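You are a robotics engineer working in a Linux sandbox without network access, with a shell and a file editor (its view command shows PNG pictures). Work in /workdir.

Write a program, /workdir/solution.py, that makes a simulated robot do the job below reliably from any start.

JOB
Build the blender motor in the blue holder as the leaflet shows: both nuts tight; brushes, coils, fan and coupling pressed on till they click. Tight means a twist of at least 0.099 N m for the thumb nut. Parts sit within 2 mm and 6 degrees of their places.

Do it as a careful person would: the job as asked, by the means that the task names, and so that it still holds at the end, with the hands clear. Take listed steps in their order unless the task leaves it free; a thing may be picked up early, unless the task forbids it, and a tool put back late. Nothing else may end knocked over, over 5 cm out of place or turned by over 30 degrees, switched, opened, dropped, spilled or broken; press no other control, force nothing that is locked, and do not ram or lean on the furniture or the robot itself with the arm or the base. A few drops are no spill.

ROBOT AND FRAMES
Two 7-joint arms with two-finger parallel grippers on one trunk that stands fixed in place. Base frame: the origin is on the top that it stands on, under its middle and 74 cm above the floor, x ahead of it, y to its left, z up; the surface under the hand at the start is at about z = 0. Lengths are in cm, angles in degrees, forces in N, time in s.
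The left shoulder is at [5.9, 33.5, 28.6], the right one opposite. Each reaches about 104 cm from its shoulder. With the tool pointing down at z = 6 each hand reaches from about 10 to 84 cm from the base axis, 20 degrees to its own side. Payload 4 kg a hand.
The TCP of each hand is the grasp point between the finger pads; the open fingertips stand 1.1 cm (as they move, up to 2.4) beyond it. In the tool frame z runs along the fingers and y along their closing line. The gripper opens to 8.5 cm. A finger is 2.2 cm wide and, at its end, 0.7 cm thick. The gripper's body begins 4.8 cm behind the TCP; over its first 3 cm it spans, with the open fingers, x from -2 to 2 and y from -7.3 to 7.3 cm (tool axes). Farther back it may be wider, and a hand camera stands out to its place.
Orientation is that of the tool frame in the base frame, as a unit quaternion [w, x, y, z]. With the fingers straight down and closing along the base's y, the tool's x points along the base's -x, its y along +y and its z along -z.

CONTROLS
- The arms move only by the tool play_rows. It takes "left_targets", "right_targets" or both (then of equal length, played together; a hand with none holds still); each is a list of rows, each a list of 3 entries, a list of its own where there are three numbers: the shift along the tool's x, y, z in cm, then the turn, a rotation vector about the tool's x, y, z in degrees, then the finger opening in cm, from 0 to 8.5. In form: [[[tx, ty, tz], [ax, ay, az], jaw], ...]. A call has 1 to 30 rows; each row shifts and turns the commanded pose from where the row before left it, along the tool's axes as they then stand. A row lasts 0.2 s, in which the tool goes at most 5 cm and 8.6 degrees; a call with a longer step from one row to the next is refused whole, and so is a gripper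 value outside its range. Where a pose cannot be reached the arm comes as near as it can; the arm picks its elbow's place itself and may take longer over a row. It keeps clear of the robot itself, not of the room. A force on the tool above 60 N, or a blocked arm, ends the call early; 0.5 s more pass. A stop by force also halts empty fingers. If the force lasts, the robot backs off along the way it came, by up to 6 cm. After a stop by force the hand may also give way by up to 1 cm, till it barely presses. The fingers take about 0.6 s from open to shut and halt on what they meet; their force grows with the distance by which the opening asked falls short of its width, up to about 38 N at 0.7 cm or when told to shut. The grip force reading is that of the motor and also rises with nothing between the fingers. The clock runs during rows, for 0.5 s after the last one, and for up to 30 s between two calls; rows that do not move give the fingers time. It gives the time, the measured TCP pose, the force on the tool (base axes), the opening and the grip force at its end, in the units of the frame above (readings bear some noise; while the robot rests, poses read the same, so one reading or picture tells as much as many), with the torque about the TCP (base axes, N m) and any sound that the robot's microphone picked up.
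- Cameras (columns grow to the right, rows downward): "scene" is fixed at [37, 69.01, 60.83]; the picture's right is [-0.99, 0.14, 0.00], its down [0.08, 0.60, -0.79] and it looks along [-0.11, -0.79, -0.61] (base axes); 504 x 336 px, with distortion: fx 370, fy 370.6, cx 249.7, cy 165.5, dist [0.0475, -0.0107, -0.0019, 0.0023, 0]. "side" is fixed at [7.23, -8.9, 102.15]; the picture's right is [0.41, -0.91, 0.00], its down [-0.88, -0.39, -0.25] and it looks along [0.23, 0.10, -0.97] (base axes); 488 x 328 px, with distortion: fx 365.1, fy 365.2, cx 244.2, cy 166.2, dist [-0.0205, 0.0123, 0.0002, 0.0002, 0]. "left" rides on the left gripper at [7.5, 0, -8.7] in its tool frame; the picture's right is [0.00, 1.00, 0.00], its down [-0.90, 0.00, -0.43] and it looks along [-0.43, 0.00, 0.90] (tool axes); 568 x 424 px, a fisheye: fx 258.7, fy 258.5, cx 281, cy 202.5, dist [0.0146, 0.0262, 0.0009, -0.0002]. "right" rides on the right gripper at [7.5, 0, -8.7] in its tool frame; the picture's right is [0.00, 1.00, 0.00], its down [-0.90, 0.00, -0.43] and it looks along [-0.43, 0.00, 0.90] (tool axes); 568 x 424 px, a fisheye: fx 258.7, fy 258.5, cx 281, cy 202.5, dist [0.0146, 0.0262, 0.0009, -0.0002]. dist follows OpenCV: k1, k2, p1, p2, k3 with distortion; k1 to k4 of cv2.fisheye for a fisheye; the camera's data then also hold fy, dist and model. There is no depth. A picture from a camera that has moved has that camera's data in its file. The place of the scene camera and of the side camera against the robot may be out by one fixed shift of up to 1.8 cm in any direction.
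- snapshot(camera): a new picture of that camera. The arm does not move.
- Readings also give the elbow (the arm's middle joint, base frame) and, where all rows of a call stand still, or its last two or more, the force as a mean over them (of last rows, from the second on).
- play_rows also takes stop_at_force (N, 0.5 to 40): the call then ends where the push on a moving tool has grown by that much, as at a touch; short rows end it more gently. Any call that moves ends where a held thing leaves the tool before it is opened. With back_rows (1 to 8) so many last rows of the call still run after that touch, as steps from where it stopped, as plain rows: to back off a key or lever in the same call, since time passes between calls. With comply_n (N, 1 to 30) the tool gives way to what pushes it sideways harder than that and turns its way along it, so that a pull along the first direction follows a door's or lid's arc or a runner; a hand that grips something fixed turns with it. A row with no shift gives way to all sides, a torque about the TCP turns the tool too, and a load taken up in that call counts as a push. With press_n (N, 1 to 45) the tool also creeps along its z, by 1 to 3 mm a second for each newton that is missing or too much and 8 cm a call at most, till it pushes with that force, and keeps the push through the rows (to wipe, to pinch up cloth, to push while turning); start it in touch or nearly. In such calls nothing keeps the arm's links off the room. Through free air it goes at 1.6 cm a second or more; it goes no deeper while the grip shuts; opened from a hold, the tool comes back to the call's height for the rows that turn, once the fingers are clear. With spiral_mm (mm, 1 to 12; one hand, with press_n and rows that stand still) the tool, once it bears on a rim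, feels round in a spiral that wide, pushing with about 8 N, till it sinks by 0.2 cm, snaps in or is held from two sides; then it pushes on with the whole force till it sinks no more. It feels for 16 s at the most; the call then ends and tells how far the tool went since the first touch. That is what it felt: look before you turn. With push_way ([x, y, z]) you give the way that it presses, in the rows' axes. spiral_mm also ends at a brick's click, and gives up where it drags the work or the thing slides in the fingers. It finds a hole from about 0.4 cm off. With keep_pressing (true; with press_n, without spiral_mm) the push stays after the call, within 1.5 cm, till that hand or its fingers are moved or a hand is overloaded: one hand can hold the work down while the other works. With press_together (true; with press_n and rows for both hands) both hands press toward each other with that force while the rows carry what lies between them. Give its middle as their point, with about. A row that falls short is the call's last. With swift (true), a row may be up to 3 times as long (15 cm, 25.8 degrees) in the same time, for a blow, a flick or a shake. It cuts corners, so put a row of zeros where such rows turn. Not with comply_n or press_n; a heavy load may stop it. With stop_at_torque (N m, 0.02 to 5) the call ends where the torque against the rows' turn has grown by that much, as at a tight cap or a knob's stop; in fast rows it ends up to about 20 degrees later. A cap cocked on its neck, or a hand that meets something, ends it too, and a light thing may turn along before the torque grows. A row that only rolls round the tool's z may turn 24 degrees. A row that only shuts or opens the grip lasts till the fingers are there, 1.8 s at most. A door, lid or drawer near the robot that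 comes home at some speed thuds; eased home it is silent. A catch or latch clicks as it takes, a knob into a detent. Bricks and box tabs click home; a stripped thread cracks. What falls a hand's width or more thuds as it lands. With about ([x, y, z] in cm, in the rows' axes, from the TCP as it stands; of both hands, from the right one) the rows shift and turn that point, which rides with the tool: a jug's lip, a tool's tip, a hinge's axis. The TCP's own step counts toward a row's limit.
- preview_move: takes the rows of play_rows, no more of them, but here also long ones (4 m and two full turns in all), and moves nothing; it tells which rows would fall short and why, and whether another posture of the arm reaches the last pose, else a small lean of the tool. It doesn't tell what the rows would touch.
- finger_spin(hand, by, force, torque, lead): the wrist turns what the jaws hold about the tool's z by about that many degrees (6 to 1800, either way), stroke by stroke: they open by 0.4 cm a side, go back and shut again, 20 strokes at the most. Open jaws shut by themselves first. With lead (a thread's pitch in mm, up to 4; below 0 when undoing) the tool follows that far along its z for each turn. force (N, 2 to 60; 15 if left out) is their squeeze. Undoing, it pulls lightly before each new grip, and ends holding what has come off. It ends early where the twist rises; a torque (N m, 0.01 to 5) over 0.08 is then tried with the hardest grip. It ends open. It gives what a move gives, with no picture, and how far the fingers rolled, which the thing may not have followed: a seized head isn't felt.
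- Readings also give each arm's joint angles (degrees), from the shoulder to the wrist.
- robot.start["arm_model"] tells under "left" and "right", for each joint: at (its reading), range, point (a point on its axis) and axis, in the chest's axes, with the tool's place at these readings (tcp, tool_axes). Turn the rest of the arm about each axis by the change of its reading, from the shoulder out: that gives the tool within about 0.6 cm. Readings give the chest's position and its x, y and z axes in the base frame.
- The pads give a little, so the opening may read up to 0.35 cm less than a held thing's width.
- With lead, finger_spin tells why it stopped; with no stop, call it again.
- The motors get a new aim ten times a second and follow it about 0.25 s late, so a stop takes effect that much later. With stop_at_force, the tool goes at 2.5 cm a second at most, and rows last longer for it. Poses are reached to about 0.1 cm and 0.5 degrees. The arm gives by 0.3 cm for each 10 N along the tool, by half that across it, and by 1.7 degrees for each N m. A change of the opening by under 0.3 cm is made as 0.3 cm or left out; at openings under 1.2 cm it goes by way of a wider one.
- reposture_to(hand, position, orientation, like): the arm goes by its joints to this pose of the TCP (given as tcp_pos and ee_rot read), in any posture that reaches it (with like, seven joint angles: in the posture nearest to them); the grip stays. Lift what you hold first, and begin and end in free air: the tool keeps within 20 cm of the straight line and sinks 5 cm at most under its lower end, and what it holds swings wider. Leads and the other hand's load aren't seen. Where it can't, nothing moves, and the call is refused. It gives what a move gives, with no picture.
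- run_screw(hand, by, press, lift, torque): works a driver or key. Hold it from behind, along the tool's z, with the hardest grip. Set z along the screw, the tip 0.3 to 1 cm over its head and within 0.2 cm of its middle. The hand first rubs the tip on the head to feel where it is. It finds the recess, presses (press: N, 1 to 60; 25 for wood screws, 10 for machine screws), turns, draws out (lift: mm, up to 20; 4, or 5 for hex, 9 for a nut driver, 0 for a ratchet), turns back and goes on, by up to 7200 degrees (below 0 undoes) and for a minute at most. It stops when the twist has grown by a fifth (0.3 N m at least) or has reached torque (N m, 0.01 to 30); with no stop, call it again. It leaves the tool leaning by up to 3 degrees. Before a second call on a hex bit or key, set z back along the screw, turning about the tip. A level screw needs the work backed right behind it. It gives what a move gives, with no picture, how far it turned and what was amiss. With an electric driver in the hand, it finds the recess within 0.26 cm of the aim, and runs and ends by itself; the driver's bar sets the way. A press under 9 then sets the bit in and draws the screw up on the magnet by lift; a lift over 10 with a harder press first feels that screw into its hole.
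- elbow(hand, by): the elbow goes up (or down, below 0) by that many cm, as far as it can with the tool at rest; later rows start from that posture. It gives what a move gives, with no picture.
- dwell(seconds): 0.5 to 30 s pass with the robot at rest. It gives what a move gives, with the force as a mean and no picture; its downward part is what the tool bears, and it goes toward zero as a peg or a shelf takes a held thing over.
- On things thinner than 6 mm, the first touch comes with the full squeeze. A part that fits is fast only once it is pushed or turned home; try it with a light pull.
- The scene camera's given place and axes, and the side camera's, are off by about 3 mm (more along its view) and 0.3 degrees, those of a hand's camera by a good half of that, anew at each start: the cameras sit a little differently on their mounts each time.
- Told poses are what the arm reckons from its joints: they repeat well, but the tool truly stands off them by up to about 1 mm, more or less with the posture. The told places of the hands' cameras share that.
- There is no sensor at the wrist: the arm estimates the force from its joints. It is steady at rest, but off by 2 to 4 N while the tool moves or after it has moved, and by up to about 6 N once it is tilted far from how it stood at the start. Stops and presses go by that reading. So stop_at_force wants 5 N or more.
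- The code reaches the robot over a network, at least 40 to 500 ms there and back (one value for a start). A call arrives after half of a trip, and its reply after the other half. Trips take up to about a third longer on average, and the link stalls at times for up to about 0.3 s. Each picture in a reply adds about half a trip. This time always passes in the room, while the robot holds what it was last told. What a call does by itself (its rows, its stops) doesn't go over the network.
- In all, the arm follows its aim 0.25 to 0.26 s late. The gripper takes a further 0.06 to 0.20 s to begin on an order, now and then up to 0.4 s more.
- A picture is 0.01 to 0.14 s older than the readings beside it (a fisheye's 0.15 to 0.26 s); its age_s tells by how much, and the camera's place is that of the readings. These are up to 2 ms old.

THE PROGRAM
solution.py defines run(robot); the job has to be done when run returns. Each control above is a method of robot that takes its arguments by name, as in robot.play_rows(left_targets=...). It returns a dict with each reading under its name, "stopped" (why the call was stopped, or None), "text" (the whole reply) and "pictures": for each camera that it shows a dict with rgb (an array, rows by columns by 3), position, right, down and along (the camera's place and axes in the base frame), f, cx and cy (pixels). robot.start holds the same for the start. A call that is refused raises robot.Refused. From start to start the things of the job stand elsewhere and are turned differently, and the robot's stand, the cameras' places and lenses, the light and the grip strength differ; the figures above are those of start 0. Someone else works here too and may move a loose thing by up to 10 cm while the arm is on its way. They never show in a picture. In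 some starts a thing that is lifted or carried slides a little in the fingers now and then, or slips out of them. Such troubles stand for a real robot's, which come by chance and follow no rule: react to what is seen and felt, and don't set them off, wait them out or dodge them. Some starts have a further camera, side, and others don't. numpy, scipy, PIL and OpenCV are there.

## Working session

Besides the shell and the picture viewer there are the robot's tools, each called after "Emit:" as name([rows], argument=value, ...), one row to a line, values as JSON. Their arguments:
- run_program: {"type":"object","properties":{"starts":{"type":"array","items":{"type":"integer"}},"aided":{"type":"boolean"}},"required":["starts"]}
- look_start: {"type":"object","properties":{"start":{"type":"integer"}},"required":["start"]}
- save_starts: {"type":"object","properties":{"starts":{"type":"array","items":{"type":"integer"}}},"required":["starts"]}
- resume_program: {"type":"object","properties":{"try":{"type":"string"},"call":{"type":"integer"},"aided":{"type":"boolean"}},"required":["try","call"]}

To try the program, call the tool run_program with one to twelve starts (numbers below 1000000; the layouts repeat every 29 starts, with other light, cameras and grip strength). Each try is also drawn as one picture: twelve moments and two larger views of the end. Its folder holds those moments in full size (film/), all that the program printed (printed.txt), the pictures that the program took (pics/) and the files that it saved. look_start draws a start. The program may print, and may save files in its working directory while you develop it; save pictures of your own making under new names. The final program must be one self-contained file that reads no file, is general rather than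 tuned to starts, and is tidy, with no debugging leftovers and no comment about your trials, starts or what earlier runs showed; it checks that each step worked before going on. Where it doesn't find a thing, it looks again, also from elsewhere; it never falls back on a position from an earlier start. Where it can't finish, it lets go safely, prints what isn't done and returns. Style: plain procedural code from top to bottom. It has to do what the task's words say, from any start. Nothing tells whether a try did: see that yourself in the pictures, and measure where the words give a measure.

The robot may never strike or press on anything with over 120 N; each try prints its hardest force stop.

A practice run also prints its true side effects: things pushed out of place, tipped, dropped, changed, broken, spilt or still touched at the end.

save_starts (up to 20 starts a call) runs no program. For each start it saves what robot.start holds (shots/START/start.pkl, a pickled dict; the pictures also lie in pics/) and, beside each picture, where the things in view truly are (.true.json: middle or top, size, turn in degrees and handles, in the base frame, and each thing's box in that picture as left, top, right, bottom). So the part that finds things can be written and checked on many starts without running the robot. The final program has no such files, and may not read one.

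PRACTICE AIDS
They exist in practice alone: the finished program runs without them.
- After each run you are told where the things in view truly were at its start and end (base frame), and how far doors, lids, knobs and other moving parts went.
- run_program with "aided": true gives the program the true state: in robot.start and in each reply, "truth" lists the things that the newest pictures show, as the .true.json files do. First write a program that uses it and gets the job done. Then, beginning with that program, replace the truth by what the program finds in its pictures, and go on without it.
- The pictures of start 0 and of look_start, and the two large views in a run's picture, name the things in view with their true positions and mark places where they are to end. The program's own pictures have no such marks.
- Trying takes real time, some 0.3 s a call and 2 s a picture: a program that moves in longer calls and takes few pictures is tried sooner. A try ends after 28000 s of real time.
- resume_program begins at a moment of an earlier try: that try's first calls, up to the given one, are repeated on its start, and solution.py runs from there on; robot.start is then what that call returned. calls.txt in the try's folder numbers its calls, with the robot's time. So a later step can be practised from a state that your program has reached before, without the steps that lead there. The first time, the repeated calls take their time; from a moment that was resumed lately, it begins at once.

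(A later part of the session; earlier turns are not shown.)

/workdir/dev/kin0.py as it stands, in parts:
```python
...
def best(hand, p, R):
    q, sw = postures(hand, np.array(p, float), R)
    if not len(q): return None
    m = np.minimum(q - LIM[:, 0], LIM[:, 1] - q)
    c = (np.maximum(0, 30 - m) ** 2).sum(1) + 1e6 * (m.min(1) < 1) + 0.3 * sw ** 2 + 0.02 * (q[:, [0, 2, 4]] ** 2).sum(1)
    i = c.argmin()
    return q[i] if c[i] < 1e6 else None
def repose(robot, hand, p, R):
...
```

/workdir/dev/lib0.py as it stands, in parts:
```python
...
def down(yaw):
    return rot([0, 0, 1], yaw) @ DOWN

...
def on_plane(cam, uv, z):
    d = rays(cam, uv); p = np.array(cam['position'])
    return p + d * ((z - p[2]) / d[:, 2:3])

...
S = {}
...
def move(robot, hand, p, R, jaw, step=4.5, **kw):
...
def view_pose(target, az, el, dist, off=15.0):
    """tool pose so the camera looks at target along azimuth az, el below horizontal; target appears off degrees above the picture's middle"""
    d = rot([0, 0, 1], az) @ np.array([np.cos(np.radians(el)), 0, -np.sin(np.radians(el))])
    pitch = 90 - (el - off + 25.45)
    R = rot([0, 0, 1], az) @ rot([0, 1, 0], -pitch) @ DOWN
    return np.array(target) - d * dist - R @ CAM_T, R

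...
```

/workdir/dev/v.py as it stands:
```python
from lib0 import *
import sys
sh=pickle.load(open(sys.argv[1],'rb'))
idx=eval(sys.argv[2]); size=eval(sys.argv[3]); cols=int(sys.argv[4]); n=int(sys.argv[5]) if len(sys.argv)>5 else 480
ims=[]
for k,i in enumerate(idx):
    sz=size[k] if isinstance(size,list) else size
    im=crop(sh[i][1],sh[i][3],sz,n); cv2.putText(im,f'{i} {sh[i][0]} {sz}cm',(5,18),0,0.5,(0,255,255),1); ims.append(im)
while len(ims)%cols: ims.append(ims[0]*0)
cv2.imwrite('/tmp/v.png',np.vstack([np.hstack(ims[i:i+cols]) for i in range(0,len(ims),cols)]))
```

View /tmp/v1.png

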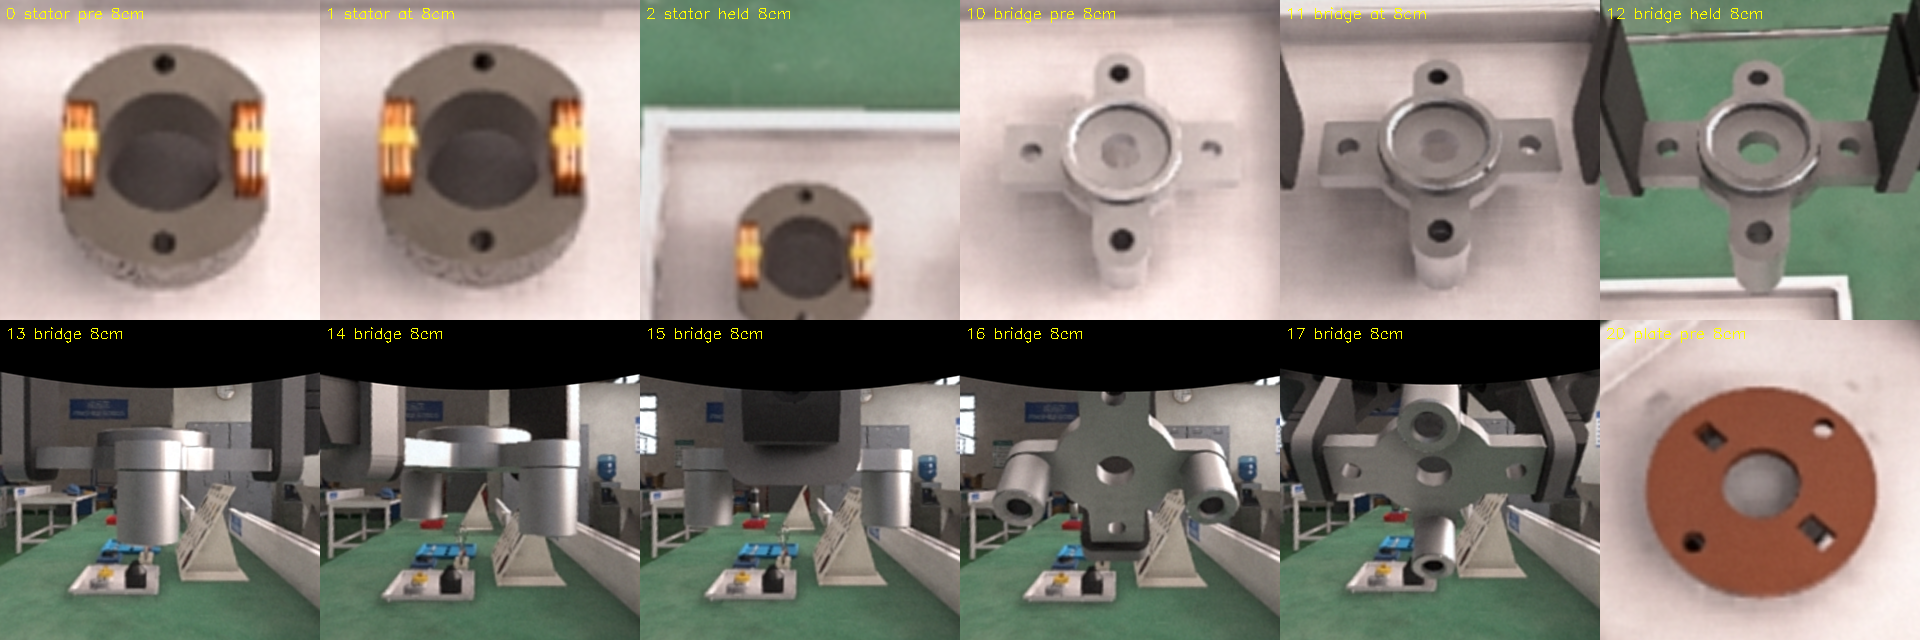

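View /tmp/v.png

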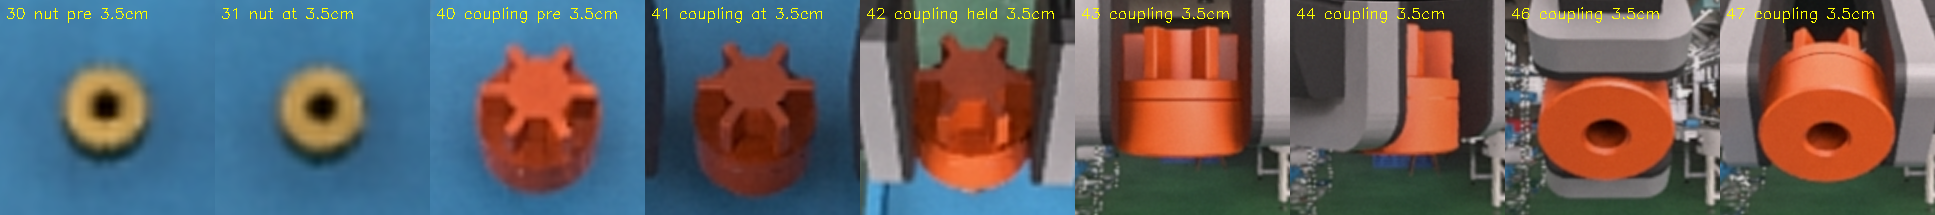

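```bash
cd /workdir
cd dev; cat > m1_geom.py <<'E'
"""Builds the blender motor in the blue holder, in the order of the leaflet.

Lengths are in cm, angles in degrees, poses are 4 x 4 matrices in the base frame.
"""
import cv2
import numpy as np
from scipy.spatial.transform import Rotation

# ---------------------------------------------------------------- poses and cameras

X, Y, Z = np.eye(3)


def frame(position=(0, 0, 0), axes=np.eye(3)):
    pose = np.eye(4)
    pose[:3, :3], pose[:3, 3] = axes, position
    return pose


def turn(axis, degrees):
    return frame(axes=Rotation.from_rotvec(np.radians(degrees) * np.asarray(axis, float)).as_matrix())


def shift(x=0.0, y=0.0, z=0.0):
    return frame((x, y, z))


def inverse(pose):
    return frame(-pose[:3, :3].T @ pose[:3, 3], pose[:3, :3].T)


def apply(pose, points):
    return np.asarray(points) @ pose[:3, :3].T + pose[:3, 3]


def unit(vectors):
    return vectors / (np.linalg.norm(vectors, axis=-1, keepdims=True) + 1e-12)


def wrap(degrees, period=360):
    return (degrees + period / 2) % period - period / 2


def heading(vector):
    return np.degrees(np.arctan2(vector[1], vector[0]))


def angle(a, b):
    return np.degrees(np.arccos(np.clip(a @ b, -1, 1)))


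def rotation_between(a, b):
    """The rotation vector, in degrees and in a's axes, that turns pose a into pose b."""
    return np.degrees(Rotation.from_matrix(a[:3, :3].T @ b[:3, :3]).as_rotvec())


def distance(a, b):
    return np.linalg.norm(a[:3, 3] - b[:3, 3])


def camera_pose(picture):
    axes = np.array([picture['right'], picture['down'], picture['along']], float).T
    return frame(picture['position'], Rotation.from_matrix(axes).as_matrix())


def project(view, points):
    """Pixels of base-frame points in a hand camera's picture."""
    local = apply(inverse(view['pose']), points)
    off_axis = np.hypot(local[..., 0], local[..., 1]) + 1e-9
    t = np.minimum(np.arctan2(off_axis, local[..., 2]), 1.6)
    k = view['dist']
    scale = t * (1 + t ** 2 * (k[0] + t ** 2 * (k[1] + t ** 2 * (k[2] + t ** 2 * k[3])))) / off_axis
    return local[..., :2] * scale[..., None] * view['focal'] + view['centre']


def sample(image, pixels):
    """The image's values at fractional pixels."""
    flat = pixels.reshape(-1, 2).astype(np.float32)
    grid = np.concatenate([flat, np.zeros((-len(flat) % 256 + 256, 2), np.float32)]).reshape(-1, 256, 2)
    values = cv2.remap(image, grid, None, cv2.INTER_CUBIC, borderMode=cv2.BORDER_REPLICATE)
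    return values.reshape((-1,) + image.shape[2:])[:len(flat)].reshape(pixels.shape[:-1] + image.shape[2:])


E
cat > m2_shapes.py <<'E'
# ---------------------------------------------------------------- shapes
# A shape is a set of upright prisms with rounded-rectangle outlines. Prisms of HOLE are cut out of the others.
# A prism that is not sharp only stands in for something rounder: its edges are not looked for in pictures.

HOLE, DARK, BRASS, COPPER, RED, ORANGE, BROWN, IRON, STEEL, WHITE, CREAM, BLUE, SKY, MAT = range(14)


def box(half_x, half_y, bottom, top, material, x=0.0, y=0.0, yaw=0.0, radius=0.0, sharp=True):
    return [[x, y, half_x, half_y, radius, bottom, top, np.radians(yaw), material, sharp]]


def disc(radius, bottom, top, material, x=0.0, y=0.0, sharp=True):
    return box(radius, radius, bottom, top, material, x, y, 0.0, radius, sharp)


def both(prisms):
    """The prisms and their twins half a turn round the z axis."""
    return prisms + [[-p[0], -p[1]] + p[2:] for p in prisms]


def prism_depths(prisms, points):
    """Signed distances of points from each prism."""
    x, y, half_x, half_y, radius, bottom, top, yaw = prisms[:, :8].T
    points = np.asarray(points, np.float32)
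    dx, dy = points[..., 0, None] - x, points[..., 1, None] - y
    if yaw.any():
        dx, dy = dx * np.cos(yaw) + dy * np.sin(yaw), dy * np.cos(yaw) - dx * np.sin(yaw)
    dx, dy = np.abs(dx) - (half_x - radius), np.abs(dy) - (half_y - radius)
    side = np.sqrt(np.maximum(dx, 0) ** 2 + np.maximum(dy, 0) ** 2) + np.minimum(np.maximum(dx, dy), 0) - radius
    dz = np.abs(points[..., 2, None] - (bottom + top) / 2) - (top - bottom) / 2
    return np.sqrt(np.maximum(side, 0) ** 2 + np.maximum(dz, 0) ** 2) + np.minimum(np.maximum(side, dz), 0)


def gap(shape, points):
    """Signed distance of points, in the shape's own frame, from its surface."""
    result = prism_depths(shape['solids'], points).min(-1)
    if len(shape['holes']):
        result = np.maximum(result, -prism_depths(shape['holes'], points).min(-1))
    return result


def material_at(shape, points, slack=0.0):
    """The material at points; where prisms overlap the last one counts."""
    within = prism_depths(shape['solids'], points) < slack
    last = within.shape[-1] - 1 - within[..., ::-1].argmax(-1)
    return np.where(gap(shape, points) < slack, shape['solids'][last, 8], HOLE).astype(int)


def outline(prism, spacing):
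    """Points round a prism's outline, their outward normals, and which of them lie on a bend."""
    x, y, half_x, half_y, radius, _, _, yaw = prism[:8]
    corners = np.array([[1, 1], [-1, 1], [-1, -1], [1, -1], [1, 1]]) * [half_x - radius, half_y - radius]
    points, angles, bends = [], [], []
    for k in range(4):
        count = max(6, int(radius * np.pi / 2 / spacing)) if radius else 1
        arc = (k + (np.arange(count) + 0.5) / count) * np.pi / 2
        points.append(corners[k] + radius * np.stack([np.cos(arc), np.sin(arc)], 1))
        count_side = int(np.ceil(np.linalg.norm(corners[k + 1] - corners[k]) / spacing - 1e-3))
        side = np.full(count_side, (k + 1) * np.pi / 2)
        along = (np.arange(count_side)[:, None] + 0.5) / max(count_side, 1)
        points.append(corners[k] + along * (corners[k + 1] - corners[k]) + radius * np.stack([np.cos(side), np.sin(side)], 1))
        angles += [arc, side]
        bends += [np.full(count, np.pi / 4 / count if radius else np.pi), np.zeros(count_side)]
    points, angles = np.concatenate(points), np.concatenate(angles) + yaw
    points = apply(shift(x, y) @ turn(Z, np.degrees(yaw)), np.column_stack([points, np.zeros(len(points))]))
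    return points, np.stack([np.cos(angles), np.sin(angles), 0 * angles], 1), np.concatenate(bends)


def make_shape(prisms, spacing=0.12):
    """A shape with points along its edges: rows of point, tangent, normal, and how far off profile it may be seen."""
    prisms = np.array(prisms, np.float32)
    shape = {'solids': prisms[prisms[:, 8] != HOLE], 'holes': prisms[prisms[:, 8] == HOLE]}
    edges, skin = [], []
    for prism in prisms.astype(float):
        points, normals, bends = outline(prism, spacing)
        bottom, top = prism[5:7]
        rounded = bends < 1
        for z in (bottom, top):
            rim, out = points[rounded] + z * Z, normals[rounded]
            around = np.stack([material_at(shape, rim + 0.02 * (a * out + b * Z)) for a, b in ((1, 1), (1, -1), (-1, -1), (-1, 1))], 1)
            filled = (around > 0).sum(1)
            seam = (filled > 1) & (filled < 4) & (around.max(1) != np.where(around > 0, around, 99).min(1))
            keep = ((filled == 1) | seam) & bool(prism[9])
            edges.append(np.column_stack([rim, np.cross(Z, out), out, np.full(len(rim), 1.0)])[keep])
            skin.append(rim[filled == 1])
        if prism[8] == HOLE:
            continue
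        count = max(1, int((top - bottom) / spacing))
        for z in bottom + (top - bottom) * (np.arange(count) + 0.5) / count:
            wall = points + z * Z
            bare = (gap(shape, wall + 0.03 * normals) > 0.015) & (gap(shape, wall - 0.03 * normals) < 0)
            keep = bare & (bends > 0) & bool(prism[9])
            edges.append(np.column_stack([wall, np.tile(Z, (len(wall), 1)), normals, np.sin(np.minimum(bends, np.pi / 2))])[keep])
            skin.append(wall[bare])
    shape['edges'], shape['skin'] = np.concatenate(edges), np.concatenate(skin)
    low, high = shape['skin'].min(0), shape['skin'].max(0)
    shape['middle'], shape['half'] = (low + high) / 2, (high - low) / 2
    shape['reach'] = np.linalg.norm(shape['skin'] - shape['middle'], axis=1).max()
    return shape


E
cat > m3_parts.py <<'E'
STUD = 2.3          # the studs stand this far either side of the motor's axis, along its x
SLOT = 1.85         # the brushes' slots, along its y
SOCKET = 2.2        # the coils' holes, along its y

SHAPES = {
    'bearing': make_shape(disc(1.07, 0, 0.75, STEEL) + disc(0.9, 0, 0.75, RED) + disc(0.58, 0, 0.75, STEEL) + disc(0.43, -1, 2, HOLE)),
    'long spacer': make_shape(disc(0.55, 0, 2.0, DARK) + disc(0.3, -1, 3, HOLE) + disc(0.3, 1.99, 2.0, HOLE) + disc(0.3, 0, 0.01, HOLE)),
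}
E
cat > m4_fit.py <<'E'
# ---------------------------------------------------------------- fitting a shape's edges to pictures

STEPS = np.concatenate([np.arange(0.06, 0.6, 0.09), np.geomspace(0.6, 12, 26)])


def middle(thing):
    return apply(thing['pose'], thing['shape']['middle'])


def hidden(points, eye, things):
    """Which points lie behind one of the things, seen from eye."""
    result = np.zeros(len(points), bool)
    rays = unit(eye - points)
    for thing in things:
        shape, offset = thing['shape'], middle(thing) - points
        along = np.maximum((offset * rays).sum(1), 0)
        near = ~result & (np.linalg.norm(offset - along[:, None] * rays, axis=1) < shape['reach'])
        if near.any():
            start = np.maximum(along[near] - shape['reach'], 0)[:, None]
            steps = STEPS[STEPS < 2 * shape['reach'] + 0.3]
            steps = np.where(start > 0, start + np.linspace(0, 2 * shape['reach'], len(steps)), steps)
            line = points[near, None] + steps[..., None] * rays[near, None]
            result[near] = (gap(shape, apply(inverse(thing['pose']), line)) < -0.012).any(1)
    return result


def in_picture(view, points):
    pixels = project(view, points)
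    height, width = view['image'].shape[:2]
    inside = (pixels > 4).all(-1) & (pixels < [width - 5, height - 5]).all(-1)
    return inside & (np.linalg.norm(pixels - view['centre'], axis=-1) < 1.05 * view['focal'][0])


def visible_edges(shape, pose, view, others):
    """The shape's edge points that the view shows."""
    eye = view['pose'][:3, 3]
    edges = shape['edges']
    facing = (unit(apply(inverse(pose), eye) - edges[:, :3]) * edges[:, 6:9]).sum(1)
    edges = edges[np.abs(facing) <= edges[:, 9]]
    points = apply(pose, edges[:, :3])
    keep = in_picture(view, points) & (np.abs((unit(eye - points) * (edges[:, 3:6] @ pose[:3, :3].T)).sum(1)) < 0.95)
    keep[keep] = ~hidden(points[keep], eye, [{'shape': shape, 'pose': pose}] + others + view['hand'])
    return edges[keep]


def edge_offsets(view, points, tangents, reach):
    """Looks across each projected edge for a step in the picture: pixels, normals, the step's offset and its strength."""
    pixels = project(view, points)
    along = unit(project(view, points + 0.02 * tangents) - pixels)
    across = along[:, ::-1] * [1, -1]
    offsets = np.arange(-reach - 1, reach + 1.01, 0.5)
    lines = pixels[:, None, None] + offsets[:, None, None] * across[:, None, None] + np.array([-0.8, 0, 0.8])[:, None] * along[:, None, None]
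    profile = sample(view['image'], lines).mean(2)
    slope = np.linalg.norm(profile[:, 2:] - profile[:, :-2], axis=-1)
    before, here, after = slope[:, :-2], slope[:, 1:-1], slope[:, 2:]
    merit = np.where((here >= before) & (here > after), np.sqrt(here) * np.exp(-(offsets[2:-2] / reach) ** 2), 0)
    pick = np.arange(len(points)), merit.argmax(1)
    bend = np.minimum(before[pick] - 2 * here[pick] + after[pick], -1e-6)
    offset = offsets[2:-2][pick[1]] + np.clip(0.25 * (before[pick] - after[pick]) / bend, -0.25, 0.25)
    strength = np.where(merit[pick] > 0, here[pick] ** 2 / (here[pick] ** 2 + 0.025 ** 2), 0)
    return pixels, across, offset, strength


def fit(shape, pose, views, slack, others=(), reaches=(3, 2, 1.5, 1.5), axes=np.eye(3)):
    """Moves the shape till its edges lie on those in the views. Returns the pose and the share of edges that match.

    slack tells how far it is expected to be off: along the given axes, then round them.
    """
    slack = np.concatenate([slack[:3], np.radians(slack[3:])])
    pivot, start = apply(pose, shape['middle']), pose
    total, seen, quality = np.zeros(6), None, 0.0
    for index, reach in enumerate(reaches):
        if index in (0, 2):
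            seen = [(view, visible_edges(shape, pose, view, list(others))) for view in views]
            seen = [(view, edges) for view, edges in seen if len(edges) > 8]
            if not seen:
                return start, 0.0
        slopes, offsets, strengths = [], [], []
        for view, edges in seen:
            points = apply(pose, edges[:, :3])
            pixels, across, offset, strength = edge_offsets(view, points, edges[:, 3:6] @ pose[:3, :3].T, reach)
            gradient = np.stack([((project(view, points + 1e-3 * axis) - pixels) * across).sum(1) for axis in axes.T], 1) * 1e3
            slopes.append(np.hstack([gradient, np.cross((points - pivot) @ axes, gradient)]))
            offsets.append(offset)
            strengths.append(strength)
        slopes, offsets, strengths = np.concatenate(slopes), np.concatenate(offsets), np.concatenate(strengths)
        step = np.zeros(6)
        for scale in (0.6 * reach, 0.4 * reach, 0.3 * reach, 0.3 * reach):
            weights = 1.5 * strengths / (1 + ((offsets - slopes @ step) / scale) ** 2) ** 2
            step = np.linalg.solve(slopes.T * weights @ slopes + np.diag(slack ** -2), slopes.T * weights @ offsets - total / slack ** 2)
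        quality = np.mean(strengths * np.exp(-((offsets - slopes @ step) / 0.8) ** 2))
        total += step
        pose = frame(pivot + axes @ total[:3]) @ turn(axes @ total[3:], np.degrees(1)) @ frame(-pivot) @ start
    return pose, quality


E
cat > dbg.py <<'E'
import pickle, numpy as np, cv2, sys, json, glob
np.set_printoptions(precision=3, suppress=True, linewidth=170)
def mkview(pic, fix=None):
    return {'image': pic['rgb'].astype(np.float32)/255, 'pose': camera_pose(pic) if fix is None else camera_pose(pic) @ fix, 'focal': np.array([pic['f'], pic['fy']]), 'centre': np.array([pic['cx'], pic['cy']]), 'dist': pic['dist'], 'hand': []}
def overlay(view, things, P=None, size=None, n=400, others=(), gamma=0.8, text=''):
    if P is None: P = middle(things[0])
    if size is None: size = 2.5 * things[0]['shape']['reach']
    c = view['pose'][:3, 3]; d = unit(P - c)
    r = unit(np.cross(view['pose'][:3, 1], d)); dn = np.cross(d, r)
    if dn[2] > 0.05: r, dn = -r, -dn
    g = (np.arange(n) - (n - 1) / 2) / n * size
    im = sample(view['image'], project(view, P + g[None, :, None] * r + g[:, None, None] * dn))
    im = (np.clip(im, 0, 1)[:, :, ::-1] ** gamma * 255).astype(np.uint8).copy()
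    D = np.linalg.norm(P - c)
    for t in things:
        e = visible_edges(t['shape'], t['pose'], view, list(others) + [u for u in things if u is not t])
        q = apply(t['pose'], e[:, :3]) - c; q = q * (D / (q @ d))[:, None]
        for a, b in zip(q @ r, q @ dn):
            cv2.circle(im, (int(round((a / size * n + (n - 1) / 2) * 16)), int(round((b / size * n + (n - 1) / 2) * 16))), 14, (255, 0, 255), -1, cv2.LINE_AA, 4)
    cv2.putText(im, text, (3, 14), 0, 0.45, (0, 255, 255), 1, cv2.LINE_AA)
    return im
def sheet(ims, cols, fn='/tmp/v.png'):
    ims = list(ims)
    while len(ims) % cols: ims.append(ims[0] * 0)
    cv2.imwrite(fn, np.vstack([np.hstack(ims[i:i + cols]) for i in range(0, len(ims), cols)]))
E
cat m1_geom.py m2_shapes.py m3_parts.py m4_fit.py dbg.py > all.py; python3 -c "
from all import *
print({k:len(v['edges']) for k,v in SHAPES.items()})"
```

```text
{'bearing': 592, 'long spacer': 600}
```

```bash
cd /workdir/dev; cat > ex6.py <<'E'
import builtins
LOG = open('log.txt', 'w')
def print(*a): builtins.print(*a, file=LOG, flush=True)
def run(robot):
    S['r'] = robot.start
    T = robot.start['truth']
    shots = []
    def find(n, k=0): return np.array([t for t in T if t['name'] == n][k]['centre'])
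    H = 'right'
    for h in ('left', 'right'):
        p, R = pose(h); move(robot, h, [p[0], p[1], 42], R, 8.5)
    repose(robot, 'left', np.array([22, 42, 60.]), down(60))
    def snap(tag, P):
        r = robot.snapshot(camera=H); shots.append((tag, r['pictures'][H], pose(H), np.array(P), S['r'][H + '_gripper_width']))
    repose(robot, H, np.array([45, -25, 25.]), down(0))
    for w in (8.5, 6, 4, 2, 1.2, 0):
        S['r'] = robot.play_rows(**{H + '_targets': [[[0, 0, 0], [0, 0, 0], w]] * 3}); snap('fingers', pose(H)[0])
    def look(tag, P, az, el, dist, off, zmin):
        p, R = view_pose(P, az, el, dist, off)
        if (p + 2.5 * R[:, 2])[2] < zmin or best(H, p, R) is None or best(H, p + [0, 0, 10], R) is None:
            print('skip', tag, az, el); return
        p0, R0 = pose(H)
        if p0[2] < 22: move(robot, H, [p0[0], p0[1], 22], R0, 0)
        if not repose(robot, H, np.array([p[0], p[1], max(p[2], 22)]), R): return
        if p[2] < 22: move(robot, H, p, R, 0, stop_at_force=None) if False else move(robot, H, p, R, 0)
        snap(tag, P)
    c = robot.start['pictures']['side']
    hold = on_plane(c, [[1701 - 1464, 839 - 656]], 1.0)[0]
    print('holder', hold)
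    for az in (0, 45, 90, 135, 180, -60):
        look('holder', hold + [0, 0, 1], az, 75, 22, 20, 11)
        look('holder', hold + [0, 0, 5], az, 40, 16, 20, 11)
    for az in (0, 60, 100, 150):
        look('rotor', find('wound rotor') + [0, 0, 2], az, 30, 14, 22, 10.5)
        look('rotor', find('wound rotor') + [0, 0, -2], az, 55, 22, 15, 13)
    b, s, pl = find('bridge bracket'), find('wound stator'), find('brush plate')
    for tag, P in (('bridge', b), ('stator', s), ('plate', pl), ('fan', (b + pl - s) * [1, 1, 0] + [0, 0, 1])):
        for az, el in ((100, 85), (90, 50), (180, 55), (135, 40)):
            look(tag, P, az, el, 15 if el > 60 else 11.5, 20, 5.5)
    for tag, P in (('blue1', (find('shaft bearing', 0) + find('long spacer', 1)) / 2), ('blue2', (find('short spacer', 0) + find('long spacer', 1)) / 2), ('blue3', find('thumb nut', 1)),
                   ('brush', find('carbon brush', 0)), ('brush', find('carbon brush', 1)), ('choke', find('choke coil', 0)), ('choke', find('choke coil', 1))):
        if P[1] > 15: continue
        for az, el in ((20, 75), (20, 45), (75, 45), (-35, 45)):
            look(tag, P, az, el, 13.5 if el > 60 else 9, 20, 3.2 if tag != 'choke' else 4.5)
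    pickle.dump(shots, open('shots.pkl', 'wb'))
E
cat lib0.py kin0.py ex6.py > ../solution.py
```

```text
(no output)
```

Emit:
run_program(starts=[11], aided=true)

```text
start 11: the program ran to its end; ended at 324 s after 148 calls; force stops 0; side effects: none; picture: runs/009_start11/film.png
truly, at the start (base frame, cm): wound stator middle [19.0, -8.7, 2.5], turned -1.0 degrees; wound rotor middle [49.7, 7.9, 6.7], turned -2.0 degrees; brush plate middle [29.0, -8.8, 1.3], turned -1.0 degrees; bridge bracket middle [19.1, 0.8, 1.6], turned -1.0 degrees; shaft bearing middle [62.3, -13.7, 0.8], turned -16.0 degrees; long spacer middle [68.6, -15.5, 1.4], turned -16.0 degrees; short spacer middle [74.8, -17.3, 0.9], turned -16.0 degrees; shaft bearing middle [64.0, -7.7, 0.8], turned -16.0 degrees; long spacer middle [70.3, -9.5, 1.4], turned -16.0 degrees; short spacer middle [76.5, -11.3, 0.9], turned -16.0 degrees; thumb nut middle [65.8, -1.7, 1.1], turned -16.0 degrees; carbon brush middle [28.1, 25.1, 0.6], turned 63.0 degrees; choke coil middle [26.2, 5.2, 1.4], turned -105.0 degrees; thumb nut middle [72.0, -3.5, 1.1], turned -16.0 degrees; carbon brush middle [69.8, 7.4, 0.6], turned -95.0 degrees; choke coil middle [52.3, 1.5, 0.6], turned -1.0 degrees
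truly, at the end (base frame, cm): wound stator middle [19.0, -8.7, 2.5], turned -1.0 degrees; wound rotor middle [49.7, 7.9, 6.7], turned -2.0 degrees; brush plate middle [29.0, -8.8, 1.3], turned -1.0 degrees; bridge bracket middle [19.1, 0.8, 1.6], turned -1.0 degrees; shaft bearing middle [62.3, -13.7, 0.8], turned -16.0 degrees; long spacer middle [68.6, -15.5, 1.4], turned -16.0 degrees; short spacer middle [74.8, -17.3, 0.9], turned -16.0 degrees; shaft bearing middle [64.0, -7.7, 0.8], turned -16.0 degrees; long spacer middle [70.3, -9.5, 1.4], turned -16.0 degrees; short spacer middle [76.5, -11.3, 0.9], turned -16.0 degrees; thumb nut middle [65.8, -1.7, 1.1], turned -16.0 degrees; carbon brush middle [28.1, 25.1, 0.6], turned 63.0 degrees; choke coil middle [26.2, 5.2, 1.4], turned -105.0 degrees; thumb nut middle [72.0, -3.5, 1.1], turned -16.0 degrees; carbon brush middle [69.8, 7.4, 0.6], turned -95.0 degrees; choke coil middle [52.3, 1.5, 0.6], turned -1.0 degrees
```

```bash
cd /workdir/dev; grep -h "skip\|stopped\|refused\|holder\|posture" ../runs/009_start11/log.txt | cut -c1-100 | tr '\n' ';'; python3 - <<'E'
import pickle
sh=pickle.load(open('../runs/009_start11/shots.pkl','rb'))
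print([(i,s[0]) for i,s in enumerate(sh)])
E
python3 v.py ../runs/009_start11/shots.pkl "range(6,24)" 15 6 320
```

```text
no posture [22. 42. 60.];holder [49.90091428 -5.31537408  1.        ];skip holder 180 40;refused it found no way there; nothing moved;refused it found no way there; nothing moved;skip rotor 150 30;skip bridge 100 85;skip bridge 90 50;skip bridge 180 55;skip stator 90 50;skip plate 100 85;skip plate 90 50;skip plate 180 55;skip fan 100 85;skip fan 90 50;skip fan 180 55;no posture [ 77.57303626 -11.57176432  22.        ];skip blue3 20 75;skip brush 20 75;skip brush 20 45;skip brush 75 45;skip brush -35 45;skip choke 20 45;skip choke 75 45;skip choke -35 45;skip choke 20 75;skip choke 20 45;skip choke 75 45;skip choke -35 45;[(0, 'fingers'), (1, 'fingers'), (2, 'fingers'), (3, 'fingers'), (4, 'fingers'), (5, 'fingers'), (6, 'holder'), (7, 'holder'), (8, 'holder'), (9, 'holder'), (10, 'holder'), (11, 'holder'), (12, 'holder'), (13, 'holder'), (14, 'holder'), (15, 'holder'), (16, 'rotor'), (17, 'rotor'), (18, 'rotor'), (19, 'rotor'), (20, 'rotor'), (21, 'rotor'), (22, 'bridge'), (23, 'stator'), (24, 'stator'), (25, 'stator'), (26, 'plate'), (27, 'fan'), (28, 'blue1'), (29, 'blue1'), (30, 'blue1'), (31, 'blue1'), (32, 'blue2'), (33, 'blue2'), (34, 'blue2'), (35, 'blue3'), (36, 'blue3'), (37, 'blue3'), (38, 'choke')]
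```

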